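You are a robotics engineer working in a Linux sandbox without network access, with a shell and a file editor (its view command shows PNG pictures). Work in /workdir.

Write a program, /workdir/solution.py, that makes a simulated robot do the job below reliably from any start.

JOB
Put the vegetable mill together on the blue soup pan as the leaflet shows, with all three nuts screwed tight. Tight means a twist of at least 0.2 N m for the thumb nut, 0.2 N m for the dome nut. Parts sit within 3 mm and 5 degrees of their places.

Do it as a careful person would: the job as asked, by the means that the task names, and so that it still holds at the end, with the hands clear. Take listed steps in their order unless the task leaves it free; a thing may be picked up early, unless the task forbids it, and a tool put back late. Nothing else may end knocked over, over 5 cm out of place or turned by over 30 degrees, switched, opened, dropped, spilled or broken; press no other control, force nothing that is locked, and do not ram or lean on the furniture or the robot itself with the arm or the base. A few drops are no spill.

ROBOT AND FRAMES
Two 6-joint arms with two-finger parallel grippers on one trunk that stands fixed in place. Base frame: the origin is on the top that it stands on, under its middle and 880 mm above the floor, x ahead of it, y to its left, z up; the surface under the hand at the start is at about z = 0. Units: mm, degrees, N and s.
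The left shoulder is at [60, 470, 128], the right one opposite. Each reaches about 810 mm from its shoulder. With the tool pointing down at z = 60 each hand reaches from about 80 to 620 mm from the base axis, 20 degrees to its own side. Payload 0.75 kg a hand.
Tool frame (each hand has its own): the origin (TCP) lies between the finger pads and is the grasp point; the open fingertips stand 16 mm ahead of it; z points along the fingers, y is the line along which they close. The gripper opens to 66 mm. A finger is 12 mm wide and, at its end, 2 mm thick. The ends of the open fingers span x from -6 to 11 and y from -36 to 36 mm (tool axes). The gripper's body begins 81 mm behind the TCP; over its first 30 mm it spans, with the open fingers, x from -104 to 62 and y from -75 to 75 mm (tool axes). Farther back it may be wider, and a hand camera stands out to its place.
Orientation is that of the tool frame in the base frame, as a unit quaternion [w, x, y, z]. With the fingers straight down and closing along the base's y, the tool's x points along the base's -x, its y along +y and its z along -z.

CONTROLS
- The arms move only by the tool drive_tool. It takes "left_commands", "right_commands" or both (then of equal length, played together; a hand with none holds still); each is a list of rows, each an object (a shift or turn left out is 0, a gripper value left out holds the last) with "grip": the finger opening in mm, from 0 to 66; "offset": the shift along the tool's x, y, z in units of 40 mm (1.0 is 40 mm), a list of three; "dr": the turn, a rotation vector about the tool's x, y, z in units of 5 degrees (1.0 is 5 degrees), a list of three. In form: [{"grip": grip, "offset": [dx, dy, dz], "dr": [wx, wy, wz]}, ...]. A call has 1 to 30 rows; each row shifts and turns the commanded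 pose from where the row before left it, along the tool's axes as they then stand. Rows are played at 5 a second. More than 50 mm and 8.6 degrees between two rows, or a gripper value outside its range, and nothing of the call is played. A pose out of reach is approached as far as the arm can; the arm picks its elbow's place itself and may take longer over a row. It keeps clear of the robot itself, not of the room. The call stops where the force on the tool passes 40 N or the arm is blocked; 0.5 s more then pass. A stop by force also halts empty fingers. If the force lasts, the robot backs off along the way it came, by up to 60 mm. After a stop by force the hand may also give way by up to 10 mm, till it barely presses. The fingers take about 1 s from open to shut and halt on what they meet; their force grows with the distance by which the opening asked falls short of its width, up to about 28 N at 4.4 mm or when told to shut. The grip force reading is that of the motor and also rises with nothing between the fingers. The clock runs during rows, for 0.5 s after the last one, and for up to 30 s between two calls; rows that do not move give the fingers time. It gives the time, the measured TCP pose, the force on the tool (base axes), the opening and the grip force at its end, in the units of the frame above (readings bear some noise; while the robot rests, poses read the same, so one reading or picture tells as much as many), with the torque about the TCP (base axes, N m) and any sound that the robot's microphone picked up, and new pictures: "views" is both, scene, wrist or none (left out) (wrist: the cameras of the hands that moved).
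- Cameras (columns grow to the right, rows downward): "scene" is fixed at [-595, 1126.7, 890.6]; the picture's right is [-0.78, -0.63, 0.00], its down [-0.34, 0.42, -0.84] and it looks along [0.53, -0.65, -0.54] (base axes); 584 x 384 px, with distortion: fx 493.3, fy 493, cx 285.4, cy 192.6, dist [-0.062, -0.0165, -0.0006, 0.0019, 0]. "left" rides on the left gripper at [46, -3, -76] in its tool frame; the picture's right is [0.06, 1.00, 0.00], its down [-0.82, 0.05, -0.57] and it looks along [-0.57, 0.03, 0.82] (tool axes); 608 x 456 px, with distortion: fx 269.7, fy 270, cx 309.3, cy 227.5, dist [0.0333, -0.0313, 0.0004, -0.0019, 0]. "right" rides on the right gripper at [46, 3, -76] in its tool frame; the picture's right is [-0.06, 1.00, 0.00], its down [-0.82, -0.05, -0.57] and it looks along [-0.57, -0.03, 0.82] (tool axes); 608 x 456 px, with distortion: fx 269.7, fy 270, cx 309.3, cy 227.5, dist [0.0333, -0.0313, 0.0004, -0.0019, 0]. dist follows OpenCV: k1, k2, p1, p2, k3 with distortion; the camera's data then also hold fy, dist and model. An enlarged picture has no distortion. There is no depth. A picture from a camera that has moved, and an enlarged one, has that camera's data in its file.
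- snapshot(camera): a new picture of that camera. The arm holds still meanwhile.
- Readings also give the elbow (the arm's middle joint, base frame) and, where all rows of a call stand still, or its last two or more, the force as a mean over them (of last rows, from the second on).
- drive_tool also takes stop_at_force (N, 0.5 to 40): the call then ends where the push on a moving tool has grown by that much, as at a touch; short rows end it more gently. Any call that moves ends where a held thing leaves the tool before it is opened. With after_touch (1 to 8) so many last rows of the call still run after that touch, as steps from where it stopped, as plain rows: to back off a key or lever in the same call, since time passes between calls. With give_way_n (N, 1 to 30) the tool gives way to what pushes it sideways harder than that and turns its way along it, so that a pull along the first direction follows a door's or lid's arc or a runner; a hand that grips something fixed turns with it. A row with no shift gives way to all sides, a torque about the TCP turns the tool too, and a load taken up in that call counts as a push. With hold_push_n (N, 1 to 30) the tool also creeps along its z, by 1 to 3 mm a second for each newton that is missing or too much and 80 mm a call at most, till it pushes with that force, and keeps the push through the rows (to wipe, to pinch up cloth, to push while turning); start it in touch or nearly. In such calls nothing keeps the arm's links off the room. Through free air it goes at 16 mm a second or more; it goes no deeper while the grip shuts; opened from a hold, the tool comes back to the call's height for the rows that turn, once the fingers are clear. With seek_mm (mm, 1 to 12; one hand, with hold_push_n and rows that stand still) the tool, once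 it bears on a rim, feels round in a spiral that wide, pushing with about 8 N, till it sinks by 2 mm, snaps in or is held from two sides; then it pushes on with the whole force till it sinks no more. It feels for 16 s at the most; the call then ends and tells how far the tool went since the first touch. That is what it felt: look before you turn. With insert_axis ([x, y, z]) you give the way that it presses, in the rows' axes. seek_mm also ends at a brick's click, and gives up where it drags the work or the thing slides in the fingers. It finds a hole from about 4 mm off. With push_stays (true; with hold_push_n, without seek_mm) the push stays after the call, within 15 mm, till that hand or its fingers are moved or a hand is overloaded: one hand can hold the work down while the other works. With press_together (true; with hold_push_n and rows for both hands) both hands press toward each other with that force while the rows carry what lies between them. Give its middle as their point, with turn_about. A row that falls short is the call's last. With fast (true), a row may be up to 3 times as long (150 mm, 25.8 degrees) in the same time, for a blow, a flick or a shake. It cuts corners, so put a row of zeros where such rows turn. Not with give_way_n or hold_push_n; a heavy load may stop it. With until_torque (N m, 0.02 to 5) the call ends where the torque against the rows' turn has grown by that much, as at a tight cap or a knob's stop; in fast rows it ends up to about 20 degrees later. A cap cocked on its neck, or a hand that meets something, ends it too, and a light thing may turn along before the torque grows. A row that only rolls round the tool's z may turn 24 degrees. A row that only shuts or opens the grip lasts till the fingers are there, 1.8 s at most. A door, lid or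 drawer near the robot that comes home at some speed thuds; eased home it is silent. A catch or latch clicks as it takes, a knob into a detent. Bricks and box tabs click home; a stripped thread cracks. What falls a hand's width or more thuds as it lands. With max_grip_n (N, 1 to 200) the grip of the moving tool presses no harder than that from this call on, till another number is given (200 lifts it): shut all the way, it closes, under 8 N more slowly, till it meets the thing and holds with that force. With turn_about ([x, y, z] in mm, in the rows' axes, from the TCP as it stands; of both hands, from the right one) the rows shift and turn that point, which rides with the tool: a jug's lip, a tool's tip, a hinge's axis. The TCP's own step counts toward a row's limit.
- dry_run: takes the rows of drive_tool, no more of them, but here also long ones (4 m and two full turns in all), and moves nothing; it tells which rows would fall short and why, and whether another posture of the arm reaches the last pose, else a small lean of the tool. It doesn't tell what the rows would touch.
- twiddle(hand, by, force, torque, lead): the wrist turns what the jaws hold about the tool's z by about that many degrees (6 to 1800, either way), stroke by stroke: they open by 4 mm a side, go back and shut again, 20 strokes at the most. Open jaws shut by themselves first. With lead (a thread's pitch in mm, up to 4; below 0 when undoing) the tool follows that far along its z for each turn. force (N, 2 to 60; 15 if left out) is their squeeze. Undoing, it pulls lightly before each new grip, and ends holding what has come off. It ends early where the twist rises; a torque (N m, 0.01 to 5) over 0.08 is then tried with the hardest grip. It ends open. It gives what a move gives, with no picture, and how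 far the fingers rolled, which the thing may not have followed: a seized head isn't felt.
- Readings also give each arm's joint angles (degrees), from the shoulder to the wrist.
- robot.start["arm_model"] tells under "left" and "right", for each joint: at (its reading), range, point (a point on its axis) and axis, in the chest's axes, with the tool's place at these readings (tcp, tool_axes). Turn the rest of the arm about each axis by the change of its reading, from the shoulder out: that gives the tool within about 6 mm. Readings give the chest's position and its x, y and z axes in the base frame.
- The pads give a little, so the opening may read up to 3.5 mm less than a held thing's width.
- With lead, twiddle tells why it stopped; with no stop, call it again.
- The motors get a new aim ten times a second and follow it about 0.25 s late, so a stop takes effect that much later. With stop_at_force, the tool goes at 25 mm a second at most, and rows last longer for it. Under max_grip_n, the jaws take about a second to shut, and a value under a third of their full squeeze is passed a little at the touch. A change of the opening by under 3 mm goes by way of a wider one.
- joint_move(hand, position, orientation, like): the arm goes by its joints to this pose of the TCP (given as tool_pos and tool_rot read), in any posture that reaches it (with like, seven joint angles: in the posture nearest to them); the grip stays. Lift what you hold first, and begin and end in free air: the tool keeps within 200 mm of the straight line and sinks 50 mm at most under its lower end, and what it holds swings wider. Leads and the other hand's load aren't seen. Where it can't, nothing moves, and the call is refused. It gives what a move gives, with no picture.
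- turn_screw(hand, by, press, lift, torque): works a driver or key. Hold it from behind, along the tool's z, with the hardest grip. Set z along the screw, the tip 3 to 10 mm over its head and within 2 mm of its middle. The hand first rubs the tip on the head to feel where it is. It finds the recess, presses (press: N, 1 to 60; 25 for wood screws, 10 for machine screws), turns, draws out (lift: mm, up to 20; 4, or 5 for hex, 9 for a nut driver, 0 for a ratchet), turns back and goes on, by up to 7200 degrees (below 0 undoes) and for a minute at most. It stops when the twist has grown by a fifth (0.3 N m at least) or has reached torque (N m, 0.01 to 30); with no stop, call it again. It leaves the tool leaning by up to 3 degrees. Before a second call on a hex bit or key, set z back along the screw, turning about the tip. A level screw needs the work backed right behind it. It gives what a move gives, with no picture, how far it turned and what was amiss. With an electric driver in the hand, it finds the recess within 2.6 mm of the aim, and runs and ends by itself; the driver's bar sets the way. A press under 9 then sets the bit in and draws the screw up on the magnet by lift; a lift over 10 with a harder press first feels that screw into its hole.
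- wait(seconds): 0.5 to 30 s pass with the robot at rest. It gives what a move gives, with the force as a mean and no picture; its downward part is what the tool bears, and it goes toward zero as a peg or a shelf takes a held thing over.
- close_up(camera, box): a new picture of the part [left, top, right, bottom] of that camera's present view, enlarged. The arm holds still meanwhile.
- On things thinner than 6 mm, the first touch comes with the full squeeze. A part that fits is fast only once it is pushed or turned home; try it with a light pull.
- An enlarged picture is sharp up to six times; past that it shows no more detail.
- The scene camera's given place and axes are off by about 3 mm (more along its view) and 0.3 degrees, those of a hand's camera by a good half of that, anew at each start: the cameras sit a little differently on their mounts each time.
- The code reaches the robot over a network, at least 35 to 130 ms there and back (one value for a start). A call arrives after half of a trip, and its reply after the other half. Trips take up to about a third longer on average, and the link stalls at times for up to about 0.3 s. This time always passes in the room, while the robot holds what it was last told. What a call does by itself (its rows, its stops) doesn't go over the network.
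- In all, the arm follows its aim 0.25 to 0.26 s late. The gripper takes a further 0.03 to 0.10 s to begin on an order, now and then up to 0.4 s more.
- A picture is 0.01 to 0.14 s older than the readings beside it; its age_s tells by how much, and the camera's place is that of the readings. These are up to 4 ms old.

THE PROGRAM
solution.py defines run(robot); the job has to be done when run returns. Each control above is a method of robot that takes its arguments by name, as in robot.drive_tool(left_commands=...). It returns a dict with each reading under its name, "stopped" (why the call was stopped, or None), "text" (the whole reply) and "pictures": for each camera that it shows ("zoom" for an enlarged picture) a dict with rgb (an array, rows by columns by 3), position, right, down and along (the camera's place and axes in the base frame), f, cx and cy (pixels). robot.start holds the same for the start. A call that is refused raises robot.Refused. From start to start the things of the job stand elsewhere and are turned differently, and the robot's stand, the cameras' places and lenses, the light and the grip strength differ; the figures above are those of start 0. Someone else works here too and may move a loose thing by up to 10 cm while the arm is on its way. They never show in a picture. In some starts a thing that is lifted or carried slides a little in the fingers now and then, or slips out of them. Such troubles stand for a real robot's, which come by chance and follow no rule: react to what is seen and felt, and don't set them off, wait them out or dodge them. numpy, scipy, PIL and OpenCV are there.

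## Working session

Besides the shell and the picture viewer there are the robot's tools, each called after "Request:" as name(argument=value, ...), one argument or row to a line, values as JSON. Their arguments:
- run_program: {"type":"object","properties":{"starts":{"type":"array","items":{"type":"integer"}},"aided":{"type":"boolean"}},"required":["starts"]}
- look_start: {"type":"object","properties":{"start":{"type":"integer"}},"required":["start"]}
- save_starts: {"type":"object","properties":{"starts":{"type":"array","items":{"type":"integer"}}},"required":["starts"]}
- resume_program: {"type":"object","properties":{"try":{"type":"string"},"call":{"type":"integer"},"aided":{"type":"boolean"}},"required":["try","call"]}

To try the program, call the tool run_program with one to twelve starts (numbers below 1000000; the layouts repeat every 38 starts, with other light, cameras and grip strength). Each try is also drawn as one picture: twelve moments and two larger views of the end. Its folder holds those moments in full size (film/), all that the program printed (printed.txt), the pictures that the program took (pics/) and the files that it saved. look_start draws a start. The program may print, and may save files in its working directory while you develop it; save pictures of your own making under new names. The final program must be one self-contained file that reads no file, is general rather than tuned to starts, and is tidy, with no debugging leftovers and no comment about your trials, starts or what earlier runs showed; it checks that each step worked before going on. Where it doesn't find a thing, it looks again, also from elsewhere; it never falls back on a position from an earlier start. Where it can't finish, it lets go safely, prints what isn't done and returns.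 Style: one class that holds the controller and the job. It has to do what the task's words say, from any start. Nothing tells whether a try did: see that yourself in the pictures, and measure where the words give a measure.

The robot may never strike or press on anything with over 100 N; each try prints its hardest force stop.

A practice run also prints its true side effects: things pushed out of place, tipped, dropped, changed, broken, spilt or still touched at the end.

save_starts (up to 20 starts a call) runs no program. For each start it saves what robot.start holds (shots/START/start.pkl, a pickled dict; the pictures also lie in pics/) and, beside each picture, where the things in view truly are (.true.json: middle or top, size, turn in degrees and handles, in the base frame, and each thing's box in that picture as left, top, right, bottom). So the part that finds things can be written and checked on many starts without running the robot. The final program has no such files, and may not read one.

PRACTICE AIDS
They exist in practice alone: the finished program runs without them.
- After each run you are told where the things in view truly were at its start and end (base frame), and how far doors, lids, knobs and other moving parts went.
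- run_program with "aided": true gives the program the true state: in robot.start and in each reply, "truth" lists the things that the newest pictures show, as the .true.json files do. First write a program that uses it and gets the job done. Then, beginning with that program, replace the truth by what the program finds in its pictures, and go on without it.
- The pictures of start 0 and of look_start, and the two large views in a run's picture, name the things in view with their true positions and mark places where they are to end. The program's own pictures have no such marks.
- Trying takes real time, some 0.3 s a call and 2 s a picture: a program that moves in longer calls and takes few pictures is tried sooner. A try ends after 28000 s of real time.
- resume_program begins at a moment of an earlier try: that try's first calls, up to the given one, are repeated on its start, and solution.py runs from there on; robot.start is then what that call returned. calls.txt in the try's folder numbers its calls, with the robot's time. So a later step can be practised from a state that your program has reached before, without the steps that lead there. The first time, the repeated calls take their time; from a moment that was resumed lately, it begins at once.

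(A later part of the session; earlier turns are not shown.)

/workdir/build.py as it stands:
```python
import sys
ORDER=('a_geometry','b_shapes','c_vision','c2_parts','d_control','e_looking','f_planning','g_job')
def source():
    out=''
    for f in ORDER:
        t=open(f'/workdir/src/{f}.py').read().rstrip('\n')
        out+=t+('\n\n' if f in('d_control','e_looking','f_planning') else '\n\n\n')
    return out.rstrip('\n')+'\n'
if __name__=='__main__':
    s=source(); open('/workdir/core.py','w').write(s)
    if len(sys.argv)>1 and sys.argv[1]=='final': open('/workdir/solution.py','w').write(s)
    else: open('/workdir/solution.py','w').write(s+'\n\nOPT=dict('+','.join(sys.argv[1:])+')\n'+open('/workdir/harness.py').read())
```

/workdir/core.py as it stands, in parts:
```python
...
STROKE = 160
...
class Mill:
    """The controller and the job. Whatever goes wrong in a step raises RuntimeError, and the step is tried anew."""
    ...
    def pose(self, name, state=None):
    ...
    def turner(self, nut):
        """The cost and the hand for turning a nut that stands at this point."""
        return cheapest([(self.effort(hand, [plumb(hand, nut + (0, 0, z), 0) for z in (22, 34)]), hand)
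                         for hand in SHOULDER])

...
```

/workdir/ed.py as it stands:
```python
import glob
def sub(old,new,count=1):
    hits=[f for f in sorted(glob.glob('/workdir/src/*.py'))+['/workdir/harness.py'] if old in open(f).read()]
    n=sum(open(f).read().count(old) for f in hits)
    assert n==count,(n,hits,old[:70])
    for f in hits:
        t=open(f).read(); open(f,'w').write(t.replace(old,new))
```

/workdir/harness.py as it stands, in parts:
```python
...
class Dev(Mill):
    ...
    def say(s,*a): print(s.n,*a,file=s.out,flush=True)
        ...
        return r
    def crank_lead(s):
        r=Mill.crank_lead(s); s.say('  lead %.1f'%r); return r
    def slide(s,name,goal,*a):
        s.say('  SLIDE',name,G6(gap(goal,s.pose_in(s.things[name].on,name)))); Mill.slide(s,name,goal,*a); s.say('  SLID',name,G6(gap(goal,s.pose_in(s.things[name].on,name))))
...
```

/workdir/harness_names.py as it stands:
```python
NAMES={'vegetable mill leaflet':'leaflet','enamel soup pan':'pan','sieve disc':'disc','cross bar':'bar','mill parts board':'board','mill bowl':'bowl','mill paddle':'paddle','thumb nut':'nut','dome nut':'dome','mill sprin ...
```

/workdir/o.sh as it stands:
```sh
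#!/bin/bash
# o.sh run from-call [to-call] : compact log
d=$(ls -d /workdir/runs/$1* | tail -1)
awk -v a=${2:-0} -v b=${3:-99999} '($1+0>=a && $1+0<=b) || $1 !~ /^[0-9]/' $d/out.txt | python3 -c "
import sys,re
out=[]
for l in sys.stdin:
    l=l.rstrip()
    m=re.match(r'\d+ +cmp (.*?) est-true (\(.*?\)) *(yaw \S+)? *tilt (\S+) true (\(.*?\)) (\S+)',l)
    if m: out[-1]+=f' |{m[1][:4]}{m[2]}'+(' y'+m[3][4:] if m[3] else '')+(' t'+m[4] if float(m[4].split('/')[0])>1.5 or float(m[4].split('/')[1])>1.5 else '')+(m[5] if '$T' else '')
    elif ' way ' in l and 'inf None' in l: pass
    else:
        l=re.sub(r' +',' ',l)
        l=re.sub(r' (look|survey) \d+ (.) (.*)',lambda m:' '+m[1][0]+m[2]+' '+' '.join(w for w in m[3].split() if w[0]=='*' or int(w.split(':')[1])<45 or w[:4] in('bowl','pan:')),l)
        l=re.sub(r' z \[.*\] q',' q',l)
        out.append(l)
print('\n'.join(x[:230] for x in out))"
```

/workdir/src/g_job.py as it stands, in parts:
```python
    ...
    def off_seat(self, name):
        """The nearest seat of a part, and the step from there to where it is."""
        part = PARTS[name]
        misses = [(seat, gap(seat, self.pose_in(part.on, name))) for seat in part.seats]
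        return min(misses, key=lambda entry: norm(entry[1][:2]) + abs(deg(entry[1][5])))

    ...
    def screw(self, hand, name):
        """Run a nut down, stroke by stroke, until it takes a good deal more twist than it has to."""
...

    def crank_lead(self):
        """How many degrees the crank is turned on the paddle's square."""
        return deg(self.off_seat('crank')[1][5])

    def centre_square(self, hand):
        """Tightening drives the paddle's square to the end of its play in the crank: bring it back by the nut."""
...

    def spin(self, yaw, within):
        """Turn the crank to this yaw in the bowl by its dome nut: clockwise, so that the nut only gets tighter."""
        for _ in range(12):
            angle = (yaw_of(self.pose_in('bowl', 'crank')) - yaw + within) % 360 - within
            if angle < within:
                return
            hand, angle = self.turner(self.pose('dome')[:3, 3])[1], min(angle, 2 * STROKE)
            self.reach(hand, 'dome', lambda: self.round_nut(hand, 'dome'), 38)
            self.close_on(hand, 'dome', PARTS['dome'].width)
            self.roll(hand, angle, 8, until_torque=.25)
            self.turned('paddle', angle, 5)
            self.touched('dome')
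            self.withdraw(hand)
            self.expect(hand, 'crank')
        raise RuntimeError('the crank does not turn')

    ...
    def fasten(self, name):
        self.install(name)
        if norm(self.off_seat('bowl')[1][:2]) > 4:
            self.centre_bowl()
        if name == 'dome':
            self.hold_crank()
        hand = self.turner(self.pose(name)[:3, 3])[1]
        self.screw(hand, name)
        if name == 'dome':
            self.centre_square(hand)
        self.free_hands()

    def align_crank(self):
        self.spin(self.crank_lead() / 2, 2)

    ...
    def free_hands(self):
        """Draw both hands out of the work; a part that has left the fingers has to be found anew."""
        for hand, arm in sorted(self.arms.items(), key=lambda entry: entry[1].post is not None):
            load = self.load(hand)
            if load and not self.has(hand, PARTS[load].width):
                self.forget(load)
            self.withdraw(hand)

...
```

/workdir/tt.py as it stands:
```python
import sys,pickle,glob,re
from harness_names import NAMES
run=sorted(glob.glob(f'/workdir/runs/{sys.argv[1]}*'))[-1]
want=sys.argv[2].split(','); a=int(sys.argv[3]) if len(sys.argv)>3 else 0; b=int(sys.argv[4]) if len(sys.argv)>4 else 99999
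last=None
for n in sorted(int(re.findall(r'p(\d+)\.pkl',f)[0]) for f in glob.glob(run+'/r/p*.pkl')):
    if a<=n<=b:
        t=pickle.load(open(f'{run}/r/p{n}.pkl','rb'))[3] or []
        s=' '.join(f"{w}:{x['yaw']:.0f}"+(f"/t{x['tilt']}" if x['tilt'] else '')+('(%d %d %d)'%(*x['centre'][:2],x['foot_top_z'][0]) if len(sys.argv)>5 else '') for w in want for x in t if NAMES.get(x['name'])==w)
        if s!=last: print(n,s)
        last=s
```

Request:
resume_program(
  try="034_start0",
  call=722,
  aided=true,
)

```text
start 0: the program ran to its end; ended at 1331 s after 267 calls; force stops 0; side effects: none; picture: runs/037_start0/film.png
truly, at the start (base frame, mm): enamel soup pan middle [360.0, 220.0, 43.0], turned -90.0 degrees; mill bowl middle [313.0, 549.0, 47.0], turned -154.0 degrees; sieve disc middle [288.0, 20.0, 18.0], turned 90.0 degrees; mill paddle middle [432.0, 20.0, 62.0], turned 90.0 degrees; mill spring middle [475.0, -138.0, 29.0], turned 90.0 degrees; cross bar middle [360.0, -83.0, 25.0], turned 0.0 degrees; mill crank middle [88.0, -71.0, 25.0], turned -55.0 degrees; thumb nut middle [428.0, -138.0, 17.0], turned 90.0 degrees; thumb nut middle [380.0, -138.0, 17.0], turned 90.0 degrees; dome nut middle [242.0, -132.0, 19.0], turned -36.0 degrees; mill parts board middle [360.0, -38.0, 13.0], turned -90.0 degrees; switch middle [552.0, -232.0, 22.0], turned to -7.0 degrees (shut -7.0, open 7.0); vegetable mill leaflet middle [322.0, -421.0, 133.0], turned -96.0 degrees; lid middle [669.0, -220.0, 120.0], turned to -0.0 degrees (shut 0.0, open 88.0); switch middle [614.0, 242.0, 20.0], turned to -7.0 degrees (shut -7.0, open 7.0); reamer middle [670.0, 40.0, 171.0], turned to 0.0 degrees (shut 0.0, open 90.0)
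truly, at the end (base frame, mm): enamel soup pan middle [360.0, 220.0, 43.0], turned -90.0 degrees; mill bowl middle [405.0, 221.0, 120.0], turned 90.0 degrees; sieve disc middle [361.0, 222.0, 85.0], turned 116.0 degrees; mill paddle middle [360.0, 222.0, 131.0], turned 88.0 degrees; mill spring middle [360.0, 222.0, 126.0], turned -161.0 degrees; cross bar middle [361.0, 221.0, 151.0], turned 90.0 degrees; mill crank middle [358.0, 255.0, 183.0], turned 94.0 degrees; thumb nut middle [362.0, 113.0, 163.0], turned -69.0 degrees; thumb nut middle [360.0, 329.0, 163.0], turned -55.0 degrees; dome nut middle [360.0, 222.0, 179.0], turned -153.0 degrees; vegetable mill leaflet middle [322.0, -421.0, 133.0], turned -96.0 degrees; fourth upper bench drawer from the left middle [163.0, -401.0, -126.0], slid to 0.0 (shut 0.0, open 405.0)
truly, parts that move: switch turns from -7 (shut) to 7 (open) degrees: -7 at the start, -7 to -7 on the way, -7 at the end; lid turns from 0 (shut) to 88 (open) degrees: -0 at the start, -0 to -0 on the way, -0 at the end; switch turns from -7 (shut) to 7 (open) degrees: -7 at the start, -7 to -7 on the way, -7 at the end; reamer turns from 0 (shut) to 90 (open) degrees: 0 at the start, 0 to 0 on the way, 0 at the end; switch turns from -7 (shut) to 7 (open) degrees: -7 at the start, -7 to -7 on the way, -7 at the end; third upper bench drawer from the left slides from 0 (shut) to 405 (open) mm: 0 at the start, 0 to 0 on the way, 0 at the end; fourth upper bench drawer from the left slides from 0 (shut) to 405 (open) mm: 0 at the start, 0 to 0 on the way, 0 at the end; third lower bench drawer from the left slides from 0 (shut) to 405 (open) mm: -0 at the start, -0 to -0 on the way, -0 at the end
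```

```bash
cd /workdir; ./o.sh 037 820 | grep -v " route \| way \| post \|settle" | cut -c1-170; python3 tt.py 037 bowl,paddle,crank,dome 820
```

```text
820 closed dome 24.8
821 TEXT left joints allow a turn about the tool's z of: [40.0, -310.0] | stopped in row 27 (left hand): the torque grew by the amount asked; the commanded pose is now th
821 roll 321 stop q 134 twist 0.02
822 roll 4 q 138 twist 0.13
823 roll 4 q 141 twist 0.17
824 roll 4 q 146 twist 0.16
825 roll 4 q 149 twist 0.16
826 roll 4 q 153 twist 0.15
827 roll 4 q 157 twist 0.19
828 roll 4 q 162 twist 0.20
829 roll 4 q 165 twist 0.15
832 ll *cran:69 *bowl:74 *dome:69 |dome(3.9 1.4 1.6) |bowl(4.2 1.1 1.1) y0 |cran(4.5 3.2 1.7) y-0
832 seated dome True (0.5 -1.1 1.1 0.3 0.5 -0.6)
836 closed dome 24.8
837 TEXT left joints allow a turn about the tool's z of: [330.0, -10.0] | stopped in row 3 (left hand): the torque grew by the amount asked; the commanded pose is now the
837 roll 321 stop q -157 twist -0.17
838 roll 4 q -154 twist 0.03
839 roll 4 q -150 twist 0.00
840 roll 4 q -147 twist 0.21
841 roll 4 q -143 twist 0.20
842 roll 4 q -139 twist 0.25
843 roll 4 q -135 twist 0.22
844 roll 4 q -131 twist 0.28
845 roll 4 q -127 twist 0.28
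846 roll 4 q -123 twist 0.26
847 roll 4 q -119 twist 0.27
848 roll 4 q -115 twist 0.24
849 roll 4 q -111 twist 0.16
850 roll 4 q -106 twist 0.14
851 roll 4 q -102 twist 0.02
852 roll 4 q -99 twist 0.24
853 roll 4 q -95 twist 0.29
854 roll 4 q -91 twist 0.27
855 roll 4 q -87 twist 0.29
856 roll 4 q -83 twist 0.29
857 roll 4 q -79 twist 0.30
858 roll 4 q -75 twist 0.30
859 roll 4 q -71 twist 0.32
860 roll 4 q -67 twist 0.35
861 roll 2 q -65 twist 0.36
863 ll *cran:88 *bowl:78 *dome:70 |dome(4.7 2.9 1.6) |bowl(4.2 2.7 1.0) y-0 |cran(5.0 4.1 3.2) y-0 t4.5/1
863 seated dome True (1.2 0.5 1.0 -0.1 0.1 -5.7)
867 closed dome 24.8
868 ll *cran:65 *padd:94 bowl:74 |cran(5.1 2.8 1.7) y-0 |padd(5.0 2.4 0.7) y-1
868 lead 6.6
869 roll -3 q -4 twist -0.01
870 ll *cran:68 *padd:93 bowl:77 |cran(5.3 2.4 1.7) y-1 |padd(4.4 2.8 0.9) y0
870 lead 6.4
871 roll -3 q -6 twist -0.00
872 ll *cran:71 *padd:95 bowl:73 |cran(4.7 2.0 1.9) y-1 |padd(4.5 2.6 1.1) y-0
872 lead 6.1
873 roll -3 q -9 twist -0.15
874 ll *cran:69 *padd:94 bowl:72 |cran(4.5 2.0 2.1) y-1 |padd(4.5 2.4 1.1) y0
874 lead 6.2
875 roll -3 q -12 twist -0.20
876 ll *cran:69 *padd:92 bowl:71 |cran(5.3 2.1 1.9) y-1 |padd(4.5 2.4 1.1) y-0
876 lead 5.9
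877 roll -3 q -15 twist -0.19
878 ll *cran:70 *padd:95 bowl:70 |cran(4.6 1.9 1.8) y0 |padd(4.4 2.3 1.1) y-0
878 lead 6.3
879 roll -3 q -18 twist -0.24
880 ll *cran:70 *padd:91 bowl:66 |cran(4.9 1.6 1.6) y-1 |padd(4.3 2.3 0.8) y-1
880 lead 5.8
881 roll -3 q -20 twist -0.24
882 ll *cran:69 *padd:95 bowl:64 |cran(4.7 1.9 1.8) y-0 |padd(5.3 2.3 0.8) y-0 t1.6/1
882 lead 6.1
883 roll -3 q -24 twist -0.25
884 ll *cran:71 *padd:93 bowl:66 |cran(4.5 2.1 2.0) y0 |padd(5.2 2.4 0.8) y-0 t1.6/1
884 lead 6.2
885 roll -3 q -27 twist -0.14
886 ll *cran:72 *padd:93 bowl:66 |cran(5.6 1.6 1.8) y-1 |padd(5.4 2.3 0.8) y0 t1.9/1
886 lead 5.9
887 roll -3 q -30 twist -0.14
892 STEP align_crank try 0 clock 1181 cpu 13
892 lead 5.9
897 ll bowl:73 cran:21 *dome:63 |dome(5.5 2.3 3.0) t1.9/0
899 ll bowl:73 cran:18 *dome:60 |dome(5.4 2.3 2.5) t1.6/0
901 ll bowl:70 cran:21 *dome:59 |dome(5.2 2.3 2.2)
906 closed dome 24.1
907 roll 136 q -24 twist 0.04
910 ll *cran:76 bowl:67 |cran(4.1 1.0 3.4) y-0
913 ll bowl:69 *dome:65 |dome(4.2 1.2 2.1) t2.3/1
915 ll bowl:71 *dome:66 |dome(4.2 1.2 1.9) t2.2/1
917 ll bowl:72 *dome:64 |dome(4.2 1.2 1.8) t2.2/1
920 closed dome 24.0
922 roll 320 q 159 twist -0.02
925 ll *cran:65 bowl:77 |cran(5.1 0.9 0.9) y-1
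929 ll bowl:71 *dome:63 |dome(4.7 1.9 1.5)
931 ll bowl:70 *dome:64 |dome(4.7 1.9 1.3)
933 ll bowl:73 *dome:66 |dome(4.7 2.1 1.2)
936 closed dome 23.3
937 roll 32 q -128 twist -0.01
940 ll *cran:69 bowl:61 |cran(4.4 1.5 1.5) y-1
940 STEP centre_bowl try 0 clock 1260 cpu 17
944 ll *bowl:70 *pan:73
944 ll *bowl:74 *pan:69 |bowl(4.7 1.4 1.0) y-0 |pan(4.0 1.5 0.2) y-0
948 ll *bowl:72 *pan:66
948 ll *bowl:76 *pan:72 |bowl(4.2 1.5 1.1) y-0 |pan(3.4 1.2 0.2) y-0
952 ll *bowl:73 *pan:72
952 ll *bowl:76 *pan:68 |bowl(4.3 1.5 1.2) y-0 |pan(3.5 0.9 0.1) y-0
952 SLIDE bowl (-1.4 0.6 1.1 -0.0 -0.0 -3.0)
956 ll bowl:65 leaf:35 *bar:85 |bar(3.8 1.9 0.7) y-1
958 ll bowl:71 leaf:0 *bar:91 |bar(3.9 1.9 0.7) y-1
960 ll bowl:81 leaf:0 *bar:93 |bar(3.9 1.9 0.7) y-1
963 closed bar 25.0
964 ll *bowl:84 leaf:40 |bowl(4.1 1.5 1.2) y-0
966 ll *bowl:83 |bowl(3.9 1.4 1.1) y-0
968 ll *bowl:85 |bowl(4.4 1.1 1.1) y-0
970 ll *bowl:82 |bowl(4.1 0.9 1.1) y-0
974 ll *bowl:68 leaf:0 |bowl(4.7 1.3 1.2) y-0
974 SLID bowl (1.1 -1.4 1.1 0.1 -0.2 0.4)
978 ll *bowl:74 *pan:66
978 ll *bowl:79 *pan:76 |bowl(4.6 1.1 0.4) y0 |pan(3.5 1.2 0.2) y-0
982 ll *bowl:70 *pan:64
982 ll *bowl:76 *pan:69 |bowl(4.2 1.1 0.6) y0 |pan(3.6 1.3 0.2) y-0
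987 lr *bowl:71 *pan:64 leaf:25
987 lr *bowl:81 *pan:69 |bowl(3.9 0.3 1.1) y0 |pan(2.7 -0.3 0.5) y-0
987 STEP leave try 0 clock 1326 cpu 28
989 END clock 1331 cpu 28
 bowl (0.7 -1.0 0.7 0.2 -0.0 0.4)
 disc (-0.2 1.3 -0.1 0.0 0.5 -3.5)
 paddle (0.0 -0.5 -1.0 -1.0 0.6 1.5)
 spring (-0.4 -0.1 0.5 -0.2 0.1 0.6)
 bar (0.9 -0.2 -0.5 -1.4 -0.1 -0.1)
 nut 1 (0.2 0.1 -0.2 -0.0 0.1 5.5)
 nut 2 (-0.2 -0.1 -0.2 0.1 0.4 4.5)
 crank (-1.1 -0.8 0.5 0.6 -0.7 5.8)
 dome (-0.8 0.7 0.8 -1.0 -0.6 -2.1)
832 bowl:87 paddle:-153/t1 crank:-147/t1 dome:26/t1
863 bowl:87 paddle:-154/t1 crank:-147/t1 dome:-39/t1
868 bowl:87 paddle:-152/t1 crank:-146/t1 dome:-38/t1
870 bowl:87 paddle:-150/t1 crank:-143/t1 dome:-35/t1
872 bowl:87 paddle:-147/t1 crank:-140/t1 dome:-32/t1
874 bowl:87 paddle:-145/t1 crank:-138/t1 dome:-30/t1
876 bowl:87 paddle:-142/t1 crank:-136/t1 dome:-27/t1
878 bowl:87 paddle:-141/t1 crank:-135/t1 dome:-25/t1
880 bowl:87 paddle:-140/t1 crank:-134/t1 dome:-24/t1
882 bowl:87 paddle:-140/t1 crank:-134/t1 dome:-23/t1
884 bowl:87 paddle:-140/t1 crank:-134/t1 dome:-22/t1
886 bowl:87 paddle:-140/t1 crank:-133/t1 dome:-21/t1
897 bowl:87 paddle:-145 crank:-139 dome:-26
910 bowl:87 paddle:79/t1 crank:85/t1 dome:-162/t1
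925 bowl:87 paddle:117 crank:123 dome:-124
940 bowl:87 paddle:85 crank:91 dome:-156
966 bowl:89 paddle:87 crank:93 dome:-154
968 bowl:90 paddle:88 crank:94 dome:-153
```

```bash
cd /workdir; python3 - <<'E'
from ed import sub
import re
s=open('src/g_job.py').read()
a=s.index('    def crank_lead'); b=s.index('    def spin')
s=s[:a]+s[b:]
open('src/g_job.py','w').write(s)
sub("""        hand = self.turner(self.pose(name)[:3, 3])[1]
        self.screw(hand, name)
        if name == 'dome':
            self.centre_square(hand)
        self.free_hands()
""","""        self.screw(self.turner(self.pose(name)[:3, 3])[1], name)
        self.free_hands()
""")
sub("""        self.spin(self.crank_lead() / 2, 2)""","""        \"\"\"The crank has some play on the paddle's square; share that between the two.\"\"\"
        self.spin(np.clip(deg(self.off_seat('crank')[1][5]) / 2, -2.5, 2.5), 1.5)""")
sub("""    def crank_lead(s):
        r=Mill.crank_lead(s); s.say('  lead %.1f'%r); return r
""","")
sub("min(angle, 2 * STROKE)","min(angle - 8 * (angle > 20), 2 * STROKE)")
E
python3 build.py bad=14
```

```text
(no output)
```

Request:
run_program(
  starts=[1,2,5,12],
  aided=true,
)

```text
start 1: the program ran to its end; ended at 1492 s after 1208 calls; force stops 0; side effects: none; picture: runs/038_start1/film.png
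truly, at the start (base frame, mm): enamel soup pan middle [332.0, 178.0, 43.0], turned -84.0 degrees; mill bowl middle [347.0, 508.0, 47.0], turned -170.0 degrees; sieve disc middle [288.0, -30.0, 18.0], turned 90.0 degrees; mill paddle middle [432.0, -30.0, 62.0], turned 90.0 degrees; mill spring middle [475.0, -188.0, 29.0], turned 90.0 degrees; cross bar middle [360.0, -133.0, 25.0], turned 0.0 degrees; mill crank middle [267.0, -188.0, 34.0], turned -180.0 degrees; thumb nut middle [121.0, -135.0, 8.0], turned 80.0 degrees; thumb nut middle [83.0, -202.0, 8.0], turned 25.0 degrees; dome nut middle [391.0, -188.0, 19.0], turned 41.0 degrees; mill parts board middle [360.0, -88.0, 13.0], turned -90.0 degrees; vegetable mill leaflet middle [353.0, -459.0, 133.0], turned -92.0 degrees; switch middle [552.0, -282.0, 22.0], turned to -7.0 degrees (shut -7.0, open 7.0); lid middle [669.0, -270.0, 120.0], turned to -0.0 degrees (shut 0.0, open 88.0); reamer middle [670.0, -10.0, 171.0], turned to 0.0 degrees (shut 0.0, open 90.0); switch middle [614.0, 192.0, 20.0], turned to -7.0 degrees (shut -7.0, open 7.0)
truly, at the end (base frame, mm): enamel soup pan middle [330.0, 181.0, 43.0], turned -85.0 degrees; mill bowl middle [373.0, 188.0, 120.0], turned 97.0 degrees; sieve disc middle [330.0, 183.0, 85.0], turned -170.0 degrees; mill paddle middle [329.0, 183.0, 131.0], turned 93.0 degrees; mill spring middle [330.0, 183.0, 126.0], turned 41.0 degrees; cross bar middle [329.0, 183.0, 151.0], turned 97.0 degrees; mill crank middle [323.0, 217.0, 183.0], turned 100.0 degrees; thumb nut middle [342.0, 75.0, 163.0], turned 71.0 degrees; thumb nut middle [317.0, 290.0, 163.0], turned 16.0 degrees; dome nut middle [329.0, 184.0, 180.0], turned 111.0 degrees; vegetable mill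 leaflet middle [353.0, -459.0, 133.0], turned -92.0 degrees
truly, parts that move: switch turns from -7 (shut) to 7 (open) degrees: -7 at the start, -7 to -7 on the way, -7 at the end; lid turns from 0 (shut) to 88 (open) degrees: -0 at the start, -0 to -0 on the way, -0 at the end; reamer turns from 0 (shut) to 90 (open) degrees: 0 at the start, 0 to 0 on the way, 0 at the end; switch turns from -7 (shut) to 7 (open) degrees: -7 at the start, -7 to -7 on the way, -7 at the end; switch turns from -7 (shut) to 7 (open) degrees: -7 at the start, -7 to -7 on the way, -7 at the end; second upper bench drawer from the left slides from 0 (shut) to 405 (open) mm: 0 at the start, 0 to 0 on the way, 0 at the end; arm turns from 80 (shut) to 0 (open) degrees: 79.9 at the start, 79.9 to 79.9 on the way, 79.9 at the end; lever turns from 0 (shut) to 85 (open) degrees: 0.1 at the start, 0.1 to 0.1 on the way, 0.1 at the end
Setback: the disc has moved.
Setback: the paddle has moved.
Setback: the spring does not go home.
Setback: the spring does not go home.
Setback: the spring does not go home.
Setback: the spring does not go home.
Setback: the spring does not go home.
Setback: the spring does not go home.
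Setback: the fingers missed the bar.
Setback: stopped in row 8 (right hand): the held thing left the tool; the commanded pose is now the measured one.
Setback: the bowl does not sit true on the pan.

start 2: the program ran to its end; ended at 1203 s after 918 calls; force stops 0; side effects: none; picture: runs/038_start2/film.png
truly, at the start (base frame, mm): enamel soup pan middle [330.0, 222.0, 43.0], turned -92.0 degrees; mill bowl middle [320.0, 537.0, 47.0], turned -163.0 degrees; sieve disc middle [238.0, 20.0, 18.0], turned 90.0 degrees; mill paddle middle [382.0, 20.0, 62.0], turned 90.0 degrees; mill spring middle [425.0, -138.0, 29.0], turned 90.0 degrees; cross bar middle [310.0, -83.0, 25.0], turned 0.0 degrees; mill crank middle [98.0, 66.0, 25.0], turned 122.0 degrees; thumb nut middle [378.0, -138.0, 17.0], turned 90.0 degrees; thumb nut middle [57.0, -75.0, 8.0], turned 44.0 degrees; dome nut middle [224.0, -134.0, 19.0], turned -43.0 degrees; mill parts board middle [310.0, -38.0, 13.0], turned -90.0 degrees; reamer middle [620.0, 40.0, 171.0], turned to 0.0 degrees (shut 0.0, open 90.0); citrus press middle [591.0, 40.0, 108.0], turned -90.0 degrees; lid middle [619.0, -220.0, 120.0], turned to -0.0 degrees (shut 0.0, open 88.0); egg cooker middle [614.0, -220.0, 37.0], turned -90.0 degrees; arm middle [682.0, 40.0, 367.0], turned to 79.9 degrees (shut 80.0, open 0.0)
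truly, at the end (base frame, mm): enamel soup pan middle [329.0, 220.0, 43.0], turned -91.0 degrees; mill bowl middle [372.0, 220.0, 120.0], turned 89.0 degrees; sieve disc middle [330.0, 220.0, 85.0], turned -173.0 degrees; mill paddle middle [329.0, 220.0, 131.0], turned 86.0 degrees; mill spring middle [330.0, 221.0, 126.0], turned -115.0 degrees; cross bar middle [329.0, 220.0, 151.0], turned -90.0 degrees; mill crank middle [327.0, 255.0, 182.0], turned 92.0 degrees; thumb nut middle [327.0, 113.0, 163.0], turned -130.0 degrees; thumb nut middle [330.0, 329.0, 163.0], turned 17.0 degrees; dome nut middle [329.0, 221.0, 180.0], turned 137.0 degrees; vegetable mill leaflet middle [322.0, -409.0, 133.0], turned -89.0 degrees
truly, parts that move: reamer turns from 0 (shut) to 90 (open) degrees: 0 at the start, 0 to 0 on the way, 0 at the end; lid turns from 0 (shut) to 88 (open) degrees: -0 at the start, -0 to -0 on the way, -0 at the end; arm turns from 80 (shut) to 0 (open) degrees: 79.9 at the start, 79.9 to 79.9 on the way, 79.9 at the end; switch turns from -7 (shut) to 7 (open) degrees: -7 at the start, -7 to -7 on the way, -7 at the end; lever turns from 0 (shut) to 85 (open) degrees: 0.1 at the start, 0.1 to 0.1 on the way, 0.1 at the end; sandwich press switch turns from -7 (shut) to 7 (open) degrees: -7 at the start, -7 to -7 on the way, -7 at the end; third upper bench drawer from the left slides from 0 (shut) to 405 (open) mm: 0 at the start, 0 to 0 on the way, 0 at the end; second upper bench drawer from the left slides from 0 (shut) to 405 (open) mm: 0 at the start, 0 to 0 on the way, 0 at the end
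Setback: the disc is not where it was.
Setback: stopped in row 1 (left hand): the held thing left the tool; the commanded pose is now the measured one.
Setback: the spring does not go home.
Setback: stopped in row 6 (left hand): the held thing left the tool; the commanded pose is now the measured one.
Setback: the dome does not go home.

start 5: the program ran to its end; ended at 999 s after 760 calls; force stops 7, the hardest at 58 N; side effects: mill crank is still touched; mill dome is still touched; picture: runs/038_start5/film.png
truly, at the start (base frame, mm): enamel soup pan middle [313.0, 242.0, 43.0], turned -177.0 degrees; mill bowl middle [308.0, 524.0, 47.0], turned 173.0 degrees; sieve disc middle [238.0, 20.0, 18.0], turned 90.0 degrees; mill paddle middle [382.0, 20.0, 62.0], turned 90.0 degrees; mill spring middle [425.0, -138.0, 29.0], turned 90.0 degrees; cross bar middle [310.0, -83.0, 25.0], turned 0.0 degrees; mill crank middle [39.0, -174.0, 25.0], turned 66.0 degrees; thumb nut middle [287.0, -135.0, 17.0], turned 11.0 degrees; thumb nut middle [385.0, -137.0, 17.0], turned 110.0 degrees; dome nut middle [53.0, -88.0, 10.0], turned 55.0 degrees; mill parts board middle [310.0, -38.0, 13.0], turned -90.0 degrees; switch middle [502.0, -232.0, 22.0], turned to -7.0 degrees (shut -7.0, open 7.0); vegetable mill leaflet middle [294.0, -403.0, 133.0], turned -85.0 degrees; lid middle [619.0, -220.0, 120.0], turned to -0.0 degrees (shut 0.0, open 88.0); switch middle [564.0, 242.0, 20.0], turned to -7.0 degrees (shut -7.0, open 7.0); reamer middle [620.0, 40.0, 171.0], turned to 0.0 degrees (shut 0.0, open 90.0)
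truly, at the end (base frame, mm): enamel soup pan middle [312.0, 244.0, 43.0], turned -177.0 degrees; mill bowl middle [98.0, 259.0, 47.0], turned 133.0 degrees; sieve disc middle [67.0, 230.0, 12.0], turned 71.0 degrees; mill paddle middle [66.0, 230.0, 58.0], turned -147.0 degrees; mill spring middle [65.0, 230.0, 53.0], turned -79.0 degrees; cross bar middle [66.0, 230.0, 78.0], turned -47.0 degrees; mill crank middle [39.0, 207.0, 109.0], turned -140.0 degrees; thumb nut middle [139.0, 150.0, 90.0], turned -10.0 degrees; dome nut middle [65.0, 228.0, 106.0], turned -178.0 degrees; vegetable mill leaflet middle [294.0, -403.0, 133.0], turned -85.0 degrees; mill parts board middle [310.0, -38.0, 13.0], turned -90.0 degrees
truly, parts that move: switch turns from -7 (shut) to 7 (open) degrees: -7 at the start, -7 to -7 on the way, -7 at the end; lid turns from 0 (shut) to 88 (open) degrees: -0 at the start, -0 to -0 on the way, -0 at the end; switch turns from -7 (shut) to 7 (open) degrees: -7 at the start, -7 to -7 on the way, -7 at the end; reamer turns from 0 (shut) to 90 (open) degrees: 0 at the start, 0 to 0 on the way, 0 at the end; switch turns from -7 (shut) to 7 (open) degrees: -7 at the start, -7 to -7 on the way, -7 at the end; arm turns from 80 (shut) to 0 (open) degrees: 79.9 at the start, 79.9 to 79.9 on the way, 79.9 at the end; lever turns from 0 (shut) to 85 (open) degrees: 0.1 at the start, 0.1 to 0.1 on the way, 0.1 at the end; sandwich press switch turns from -7 (shut) to 7 (open) degrees: -7 at the start, -7 to -7 on the way, -7 at the end
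Setback: the dome has left its thread.
Setback: the paddle is not where it was.
Setback: the paddle is not where it was.
Setback: the paddle is not where it was.
Setback: the paddle is not where it was.
Setback: the paddle is not where it was.
Setback: the paddle is not where it was.
Setback: the paddle is not where it was.
Not done: screw the dome nut tight; turn the crank along the bar; centre the bowl.
Setback: stopped in row 22 (left hand): the force on the tool passed its limit at 49 N (the readings are from after the stop); the commanded pose is now the measured one.
Setback: stopped in row 2 (left hand): the force on the tool passed its limit at 46 N (the readings are from after the stop); the commanded pose is now the measured one.
Setback: stopped in row 2 (left hand): the force on the tool passed its limit at 46 N (the readings are from after the stop); the commanded pose is now the measured one.
Setback: stopped in row 3 (left hand): the force on the tool passed its limit at 58 N (the readings are from after the stop); the commanded pose is now the measured one.
Setback: stopped in row 3 (left hand): the force on the tool passed its limit at 46 N (the readings are from after the stop); the commanded pose is now the measured one.
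Setback: stopped in row 2 (left hand): the force on the tool passed its limit at 46 N (the readings are from after the stop); the commanded pose is now the measured one.

start 12: the program ran to its end; ended at 1050 s after 767 calls; force stops 0; side effects: egg cooker was pushed out of place; picture: runs/038_start12/film.png
truly, at the start (base frame, mm): enamel soup pan middle [360.0, 120.0, 43.0], turned -90.0 degrees; mill bowl middle [376.0, 413.0, 47.0], turned -171.0 degrees; sieve disc middle [288.0, -80.0, 18.0], turned 90.0 degrees; mill paddle middle [432.0, -80.0, 62.0], turned 90.0 degrees; mill spring middle [475.0, -238.0, 29.0], turned 90.0 degrees; cross bar middle [360.0, -183.0, 25.0], turned 0.0 degrees; mill crank middle [267.0, -238.0, 34.0], turned -180.0 degrees; thumb nut middle [175.0, -134.0, 8.0], turned 106.0 degrees; thumb nut middle [60.0, -77.0, 8.0], turned 101.0 degrees; dome nut middle [336.0, -238.0, 19.0], turned 90.0 degrees; vegetable mill leaflet middle [367.0, -498.0, 133.0], turned -95.0 degrees; mill parts board middle [360.0, -138.0, 13.0], turned -90.0 degrees; lid middle [669.0, -320.0, 120.0], turned to -0.0 degrees (shut 0.0, open 88.0); reamer middle [670.0, -60.0, 171.0], turned to 0.0 degrees (shut 0.0, open 90.0); egg cooker middle [664.0, -320.0, 37.0], turned -90.0 degrees; switch middle [614.0, 142.0, 20.0], turned to -7.0 degrees (shut -7.0, open 7.0)
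truly, at the end (base frame, mm): enamel soup pan middle [341.0, 156.0, 43.0], turned -87.0 degrees; mill bowl middle [387.0, 157.0, 120.0], turned 91.0 degrees; sieve disc middle [344.0, 156.0, 85.0], turned 117.0 degrees; mill paddle middle [344.0, 155.0, 131.0], turned -135.0 degrees; mill spring middle [134.0, 33.0, 9.0], turned 171.0 degrees; cross bar middle [359.0, -183.0, 25.0], turned 0.0 degrees; mill crank middle [266.0, -238.0, 34.0], turned -180.0 degrees; thumb nut middle [175.0, -134.0, 8.0], turned 106.0 degrees; thumb nut middle [60.0, -77.0, 8.0], turned 101.0 degrees; dome nut middle [335.0, -238.0, 19.0], turned 90.0 degrees; vegetable mill leaflet middle [440.0, -505.0, 133.0], turned -114.0 degrees; lever middle [412.0, 720.0, 189.0], turned to 0.1 degrees (shut 0.0, open 85.0)
truly, parts that move: lid turns from 0 (shut) to 88 (open) degrees: -0 at the start, -0 to -0 on the way, -0 at the end; reamer turns from 0 (shut) to 90 (open) degrees: 0 at the start, 0 to 0 on the way, 0 at the end; switch turns from -7 (shut) to 7 (open) degrees: -7 at the start, -7 to -7 on the way, -7 at the end; arm turns from 80 (shut) to 0 (open) degrees: 79.9 at the start, 79.9 to 79.9 on the way, 79.9 at the end; lever turns from 0 (shut) to 85 (open) degrees: 0.1 at the start, 0.1 to 0.1 on the way, 0.1 at the end; sandwich press switch turns from -7 (shut) to 7 (open) degrees: -7 at the start, -7 to -7 on the way, -7 at the end; third upper bench drawer from the left slides from 0 (shut) to 405 (open) mm: 0 at the start, 0 to 0 on the way, 0 at the end; sandwich press plate turns from 0 (shut) to 100 (open) degrees: -0 at the start, -0 to -0 on the way, -0 at the end
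Setback: the bowl does not go home.
Setback: the spring is not where it was.
Setback: the spring was not found.
Setback: the spring was not found.
Setback: the spring was not found.
Setback: the spring was not found.
Setback: the spring was not found.
Setback: the spring was not found.
Setback: the spring was not found.
Not done: put the spring in place; put the bar in place; screw thumb nut 1 tight; screw thumb nut 2 tight; put the crank in place; screw the dome nut tight; turn the crank along the bar; centre the bowl.
```

```bash
cd /workdir; for r in runs/038*; do echo $r; grep -h "STEP\|TROUBLE\|END\|Error\|REFUSED" $r/out.txt | cut -c1-150 | awk '/STEP/{printf "%s:%s%s ",$1,$3,($4=="try"?"":"-"$4); next}{print ""; print}'; done
```

```text
runs/038_start1
0:get_bearings 36:bring_pan_near 36:install-bowl 75:install-disc 
80 TROUBLE the disc has moved @ ['install', 'pick', 'pick', 'reach']
82:install-disc 115:install-paddle 
118 TROUBLE the paddle has moved @ ['install', 'pick', 'pick', 'reach']
118:install-paddle 157:install-spring 
221 TROUBLE the spring does not go home @ ['install', 'place']
222:install-spring 
240 TROUBLE the spring does not go home @ ['install', 'place']
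241:install-spring 
259 TROUBLE the spring does not go home @ ['install', 'place']
260:install-spring 
279 TROUBLE the spring does not go home @ ['install', 'place']
280:install-spring 
295 TROUBLE the spring does not go home @ ['install', 'place']
296:install-spring 
314 TROUBLE the spring does not go home @ ['install', 'place']
315:install-spring 357:install-bar 
369 TROUBLE the fingers missed the bar @ ['install', 'pick', 'pick', 'close_on', 'close_on']
371:install-bar 
387 TROUBLE stopped in row 8 (right hand): the held thing left the tool; the commanded pose is now the measured one @ ['install', 'place', 'travel', '
388:install-bar 465:fasten-nut 572:fasten-nut 679:fit_crank 757:fasten-dome 939:align_crank 971:centre_bowl 
1128 TROUBLE the bowl does not sit true on the pan @ ['centre_bowl']
1128:centre_bowl 1206:leave 
1208 END clock 1492 cpu 140 
runs/038_start12
0:get_bearings 75:bring_pan_near 91:install-bowl 
121 TROUBLE the bowl does not go home @ ['install', 'place']
122:install-bowl 145:install-disc 182:install-paddle 224:install-spring 
252 TROUBLE the spring is not where it was @ ['install', 'place', 'expect']
252:install-spring 
322 TROUBLE the spring was not found @ ['install', 'need']
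322:install-spring 
396 TROUBLE the spring was not found @ ['install', 'need']
396:install-spring 
470 TROUBLE the spring was not found @ ['install', 'need']
470:install-spring 
542 TROUBLE the spring was not found @ ['install', 'need']
542:install-spring 
620 TROUBLE the spring was not found @ ['install', 'need']
620:install-spring 
692 TROUBLE the spring was not found @ ['install', 'need']
692:install-spring 
765 TROUBLE the spring was not found @ ['install', 'need']
765:leave 
767 END clock 1050 cpu 190 
runs/038_start2
0:get_bearings 36:bring_pan_near 36:install-bowl 76:install-disc 
90 TROUBLE the disc is not where it was @ ['install', 'pick', 'pick', 'expect']
90:install-disc 
91 TROUBLE stopped in row 1 (left hand): the held thing left the tool; the commanded pose is now the measured one @ ['install', 'need', 'find', 'view_
92:install-disc 131:install-paddle 166:install-spring 
225 TROUBLE the spring does not go home @ ['install', 'place']
226:install-spring 273:install-bar 
287 TROUBLE stopped in row 6 (left hand): the held thing left the tool; the commanded pose is now the measured one @ ['install', 'pick', 'pick', 'with
290:install-bar 334:fasten-nut 470:fasten-nut 569:fit_crank 651:fasten-dome 
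677 TROUBLE the dome does not go home @ ['fasten', 'install', 'place']
678:fasten-dome 806:align_crank 838:centre_bowl 916:leave 
918 END clock 1203 cpu 87 
runs/038_start5
0:get_bearings 37:bring_pan_near 37:install-bowl 73:install-disc 106:install-paddle 145:install-spring 232:install-bar 278:fasten-nut 375:fasten-nut 509:fit_crank 559:fasten-dome 
716 TROUBLE the dome has left its thread @ ['fasten', 'screw']
721:fasten-dome 
735 TROUBLE the paddle is not where it was @ ['fasten', 'install', 'place', 'expect']
735:fasten-dome 
737 TROUBLE the paddle is not where it was @ ['fasten', 'install', 'place', 'expect']
737:fasten-dome 
739 TROUBLE the paddle is not where it was @ ['fasten', 'install', 'place', 'expect']
739:fasten-dome 
741 TROUBLE the paddle is not where it was @ ['fasten', 'install', 'place', 'expect']
741:fasten-dome 
743 TROUBLE the paddle is not where it was @ ['fasten', 'install', 'place', 'expect']
743:fasten-dome 
745 TROUBLE the paddle is not where it was @ ['fasten', 'install', 'place', 'expect']
745:fasten-dome 
747 TROUBLE the paddle is not where it was @ ['fasten', 'install', 'place', 'expect']
747:leave 
748 TROUBLE stopped in row 22 (left hand): the force on the tool passed its limit at 49 N (the readings are from after the stop); the commanded pose i
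749:leave 
750 TROUBLE stopped in row 2 (left hand): the force on the tool passed its limit at 46 N (the readings are from after the stop); the commanded pose is
751:leave 
752 TROUBLE stopped in row 2 (left hand): the force on the tool passed its limit at 46 N (the readings are from after the stop); the commanded pose is
753:leave 
754 TROUBLE stopped in row 3 (left hand): the force on the tool passed its limit at 58 N (the readings are from after the stop); the commanded pose is
755:leave 
756 TROUBLE stopped in row 3 (left hand): the force on the tool passed its limit at 46 N (the readings are from after the stop); the commanded pose is
757:leave 
758 TROUBLE stopped in row 2 (left hand): the force on the tool passed its limit at 46 N (the readings are from after the stop); the commanded pose is
759:leave 
760 TROUBLE stopped in row 3 (left hand): the force on the tool passed its limit at 50 N (the readings are from after the stop); the commanded pose is

760 END clock 999 cpu 69 
```

```bash
cd /workdir; ./o.sh 038_start12 0 256 | grep -v " settle " | cut -c1-210; python3 tt.py 038_start12 leaflet 0 999 p | head
```

```text
0 STEP get_bearings try 0 clock 0 cpu 0
3 route r (180 -400 326) q (30 -37 103 0 114 30) 0.0s
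4 route l (150 187 320) q (-64 -8 83 -13 108 -80) 0.0s
11 sl disc:24 bowl:18 bar:0 padd:23 leaf:24 *nut1:113
11 sl cran:0
11 sl dome:25
11 sl spri:0
11 sl *nut1:0
11 sl nut2:18 |nut (15.7 16.5 5.8)
12 route l (262 467 320) q (10 -29 102 -12 105 -118) 0.0s
16 sl disc:9 *bowl:90 bar:0 padd:19 leaf:17
16 sl cran:17
16 sl spri:7 |bowl(-0.6 3.6 0.0) y1
17 route l (248 470 320) q (4 -26 98 -5 114 -58) 0.0s
23 sl bowl:82 pan:29 bar:0 boar:17 padd:27 leaf:0
23 sl cran:22
23 sl dome:24
23 sl spri:24
23 sl nut2:0
24 route l (180 400 326) q (-30 -36 102 -1 117 -31) 0.0s
25 route r (281 -220 320) q (39 -1 76 18 109 83) 0.0s
30 sr *disc:120 *bar:113 *boar:77 padd:20 leaf:35 *cran:95 *dome:105 *spri:110
30 sr *cran:0
30 sr *dome:0
30 sr *spri:0 |disc(1.7 -6.6 3.1) |bar(2.5 -6.1 3.2) y0 |boar(-3.1 -5.5 -0.1) y0 |cran(3.4 -7.2 -0.3) y1 |dome(4.1 -6.7 0.2) |spri(8.6 -6.4 -7.3)
31 route r (129 -155 320) q (76 -2 76 2 111 59) 0.0s
33 sr *padd:100 leaf:29 |padd(12.2 -11.9 -0.8) y-3
34 route r (180 -400 326) q (33 -37 104 -2 116 32) 0.0s
35 route l (308 436 320) q (4 -16 91 -16 111 -82) 0.0s
38 sl bowl:83 leaf:0
38 sl nut2:11
39 route l (95 24 320) q (-77 17 51 -20 108 -115) 0.0s
43 sl bowl:81 cran:33 *pan:95 leaf:27 *nut2:122
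43 sl cran:16
43 sl *nut2:0 |pan(7.1 -6.6 0.1) y-0 |nut (5.2 -1.8 -0.1)
44 route l (180 400 326) q (-28 -37 103 -1 118 -30) 0.0s
45 route r (110 -205 320) q (69 -11 88 16 114 71) 0.0s
49 sr nut1:29 nut2:18 leaf:32
49 sr nut1:18
49 sr nut2:7
50 route r (180 -400 326) q (32 -38 104 -2 116 31) 0.0s
51 route l (225 480 320) q (11 -32 102 -6 115 -76) 0.0s
53 sl bowl:79 leaf:22
54 route l (389 420 320) q (3 -5 80 -18 106 -104) 0.0s
56 sl bowl:77 leaf:6
57 route l (180 400 326) q (-28 -37 103 -1 117 -30) 0.0s
58 route r (381 -367 320) q (23 -14 90 -9 89 -156) 0.0s
61 sr pan:80 bar:32 boar:0 spri:36 leaf:33
61 sr spri:0
62 route r (236 -28 320) q (73 18 51 -10 100 -150) 0.0s
67 sr pan:0 spri:33 nut1:21 nut2:15 leaf:20
67 sr spri:0
67 sr nut1:0
67 sr nut2:20
68 route r (180 -400 326) q (32 -38 104 -1 117 32) 0.0s
70 route l (202 457 320) q (10 -40 107 -12 113 -116) 0.0s
72 sl bowl:79 leaf:16
73 route l (357 151 320) q (-39 19 48 -17 114 -106) 0.0s
75 sl pan:86 bowl:78 leaf:32
75 STEP bring_pan_near try 0 clock 120 cpu 28
75 SLIDE pan (-37.1 -21.7 -0.0 0.0 0.0 0.0)
75 way pan 0.2 left (74 42 80) lean 0 (345 155 -0)
76 route l (324 191 130) q (-45 7 100 -1 76 -77) 0.0s
78 ll bowl:85 *pan:88 |pan(6.0 -2.6 -0.2) y-0
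80 ll bowl:83 *pan:86 |pan(6.1 -2.6 -0.2) y-0
82 ll bowl:83 *pan:82 |pan(6.1 -2.7 -0.2) y-0
85 closed pan 4.2
86 ll *pan:88 |pan(6.6 -3.1 -0.2) y-1
88 ll bowl:79 *pan:80 |pan(5.3 -1.4 -0.5) y-1
91 ll bowl:85 *pan:79 |pan(6.4 -1.2 -0.5) y-1
91 SLID pan (-0.0 -2.8 -0.3 0.5 -0.3 2.5)
91 STEP install bowl try 0 clock 138 cpu 30
91 way bowl 0.3 left (37 -78 53) lean 30 (348 154 73)
92 route l (329 461 96) q (20 -15 139 -38 59 6) 0.0s
94 ll *bowl:73 |bowl(7.7 -2.2 0.1) y-1
96 ll *bowl:77 |bowl(7.7 -2.2 0.1) y-1
98 ll *bowl:79 |bowl(7.8 -2.2 0.1) y-1
101 closed bowl 2.3
103 ll *bowl:81 |bowl(7.9 -1.7 -0.1) y0
103 INHAND bowl (1.2 0.4 -1.2 -0.1 0.0 -1.0)
103 route l (426 194 210) q (-26 34 49 -28 118 26) 0.0s
105 ll *pan:79 *bowl:64 |bowl(8.8 -1.3 6.3) y1 t2.0/2 |pan(6.2 -1.8 0.1) y-1
107 ll *bowl:60 *pan:83 padd:16 |bowl(8.0 -2.3 1.1) y1 |pan(6.2 -1.7 0.1) y-1
109 ll *bowl:64 *pan:78 |bowl(5.3 -3.5 0.8) y2 |pan(6.2 -1.7 0.1) y-1
120 SINK (-1.1 -0.6 5.5 -0.0 0.2 -0.1) 14.0/-3 11.1/-3 10.7/0 8.6/-1 6.9/-1 5.3/-4
121 ll *bowl:71 |bowl(6.6 -3.0 -0.3) y1
121 TROUBLE the bowl does not go home @ ['install', 'place']
122 STEP install bowl try 1 clock 169 cpu 31
122 seated bowl False (-1.0 0.2 29.8 0.1 0.0 0.2)
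122 way bowl 0.3 left (36 -80 56) lean 31 (348 154 73)
122 route l (427 192 213) q (-26 34 47 -28 118 27) 0.0s
124 ll *pan:82 *bowl:71 |bowl(7.4 -3.7 -1.0) y2 |pan(6.2 -1.9 0.1) y-1
126 ll *bowl:66 *pan:84 padd:19 |bowl(7.1 -3.1 -0.9) y1 |pan(6.3 -1.9 0.1) y-1
129 ll *bowl:67 *pan:75 |bowl(6.8 -2.7 0.9) y1 |pan(6.3 -1.9 0.1) y-1
139 SINK (0.7 0.1 3.6 -0.1 -0.3 -0.2) 16.3/-1 15.1/-1 9.5/-5 6.1/-4 2.2/-3 0.4/-0 -0.9/0 1.7/-6
140 ll *bowl:69 |bowl(7.4 -4.0 0.3) y2
145 ll *bowl:69 spri:34
145 ll spri:0 |bowl(9.5 -4.9 0.1) y-0
145 seated bowl True (-0.7 -2.9 -0.0 -0.0 0.0 -1.0)
145 STEP install disc try 0 clock 185 cpu 32
145 way disc 2.9 left (-1 2 22) lean 15 (351 152 76)
146 route l (292 -69 83) q (-65 40 57 -3 72 8) 0.1s
148 ll dome:19 *disc:76 padd:0 |disc(4.2 -1.3 1.9)
150 ll dome:27 *disc:73 |disc(4.1 -1.3 1.9)
152 ll dome:26 *disc:73 |disc(4.3 -1.3 2.0)
158 closed disc 19.8
160 ll dome:24 *disc:77 |disc(3.8 -1.4 1.8)
160 INHAND disc (0.7 -2.0 2.6 -0.1 0.2 0.2)
160 route l (348 156 176) q (-47 4 96 0 69 -5) 0.1s
162 ll *disc:77 *bowl:85 |disc(8.7 -4.3 2.3) |bowl(8.7 -4.2 0.4) y-0
164 ll *disc:81 *bowl:92 |disc(7.8 -3.2 0.8) |bowl(8.7 -4.2 0.4) y-0
167 ll *disc:82 *bowl:68 |disc(7.3 -3.5 0.8) |bowl(8.7 -4.1 0.4) y-0
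177 SINK (0.4 -0.8 0.0 0.0 -0.0 0.2) 10.2/4 8.4/3 4.7/3 1.9/3 -0.0/13 0.0/3
178 ll bowl:75 *disc:78 |disc(7.5 -2.9 0.3)
182 ll bowl:80 *disc:76 |disc(7.2 -2.8 0.4)
182 seated disc True (0.7 -0.6 -0.1 0.3 -0.0 0.1)
182 STEP install paddle try 0 clock 222 cpu 36
182 way paddle 4.3 left (4 1 72) lean 30 (351 153 81)
183 route l (432 -53 128) q (-50 44 46 -14 66 26) 0.1s
186 ll *padd:79 spri:29 boar:31
186 ll spri:0 |padd(2.4 -3.1 -0.7) y-1
189 ll *padd:73 spri:31
189 ll spri:0 |padd(2.1 -4.1 -1.3) y-1
192 ll *padd:74 spri:21
192 ll spri:0 |padd(2.1 -4.7 -1.4) y-1
198 closed paddle 9.9
202 ll cran:44 *padd:77 dome:19
202 ll cran:0
202 ll dome:17 |padd(2.5 -6.2 -1.8) y-1
202 INHAND paddle (0.8 0.4 1.0 0.3 -0.9 0.6)
202 route l (350 148 236) q (-59 25 58 28 115 -114) 0.1s
205 ll *bowl:60 *padd:73 |padd(7.8 -2.7 -0.6) y-1 |bowl(7.3 -3.6 -0.1) y-1
207 ll *padd:80 *bowl:70 |padd(7.3 -2.9 -0.7) y-1 |bowl(7.1 -3.9 -0.0) y-1
210 ll *padd:80 *bowl:83 |padd(7.0 -3.6 -0.6) y-1 |bowl(7.2 -3.7 0.0) y-1
219 SINK (-0.2 -0.2 -0.1 -0.1 -0.2 -0.4) 13.1/1 10.6/4 6.4/-0 4.6/0 1.0/-0 -0.1/5 -0.1/7
220 ll *padd:79 bowl:78 |padd(7.5 -3.4 -0.9) y-1
224 ll bowl:78 *padd:80 |padd(7.0 -3.9 -0.3) y-1
224 seated paddle True (0.6 0.4 -0.4 -0.0 -0.0 -0.6)
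224 STEP install spring try 0 clock 263 cpu 41
224 way spring 0.8 right (-2 -1 38) lean 15 (150 60 0)
224 way spring 0.0 left (0 0 37) lean 0 (351 151 106)
224 way spring 0.8 right (-2 -1 38) lean 15 (180 60 0)
225 route l (180 400 326) q (-29 -37 103 -1 118 -32) 0.1s
226 route r (476 -245 88) q (31 18 96 -6 56 19) 0.0s
228 lr *spri:68 |spri(14.3 -2.7 -6.6)
230 lr *spri:65 |spri(14.1 -2.0 -5.8)
232 lr *spri:71 |spri(13.7 -2.2 -6.1)
234 closed spring 17.5
236 lr *spri:67 |spri(16.1 -1.4 -7.9)
236 INHAND spring (1.0 0.1 -0.3 0.2 -2.2 0.2)
236 route r (150 58 73) q (81 31 75 -2 64 8) 0.0s
238 lr *spri:68 |spri(13.2 0.3 -8.3) t0.4/2
240 lr *spri:73 |spri(12.5 1.1 -8.0) t0.3/2
246 SINK (0.9 -0.4 -2.5 -0.0 -0.0 0.0) 5.0/2 2.4/1 -1.8/2 -2.5/3
247 lr *spri:70 |spri(12.3 1.3 -8.6) t0.1/2
252 lr *spri:8
252 lr *spri:0 |spri(17.3 27.3 4.0) t0.0/90
252 TROUBLE the spring is not where it was @ ['install', 'place', 'expect']
252 STEP install spring try 1 clock 294 cpu 44
253 route r (154 -115 320) q (77 4 67 -3 111 72) 0.0s
 bowl (0.1 -1.5 0.7 -0.5 0.1 -2.2)
 disc (0.6 -0.8 -0.2 0.2 -0.1 0.0)
 paddle (0.6 0.2 -0.8 0.1 0.1 -0.8)
6 leaflet:-95(367 -498 0)
33 
37 leaflet:-95(367 -498 0)
47 
53 leaflet:-95(367 -498 0)
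64 
72 leaflet:-95(367 -498 0)
228 leaflet:-108(422 -495 0)
230 leaflet:-111(432 -500 0)
232 leaflet:-113(439 -505 0)
```

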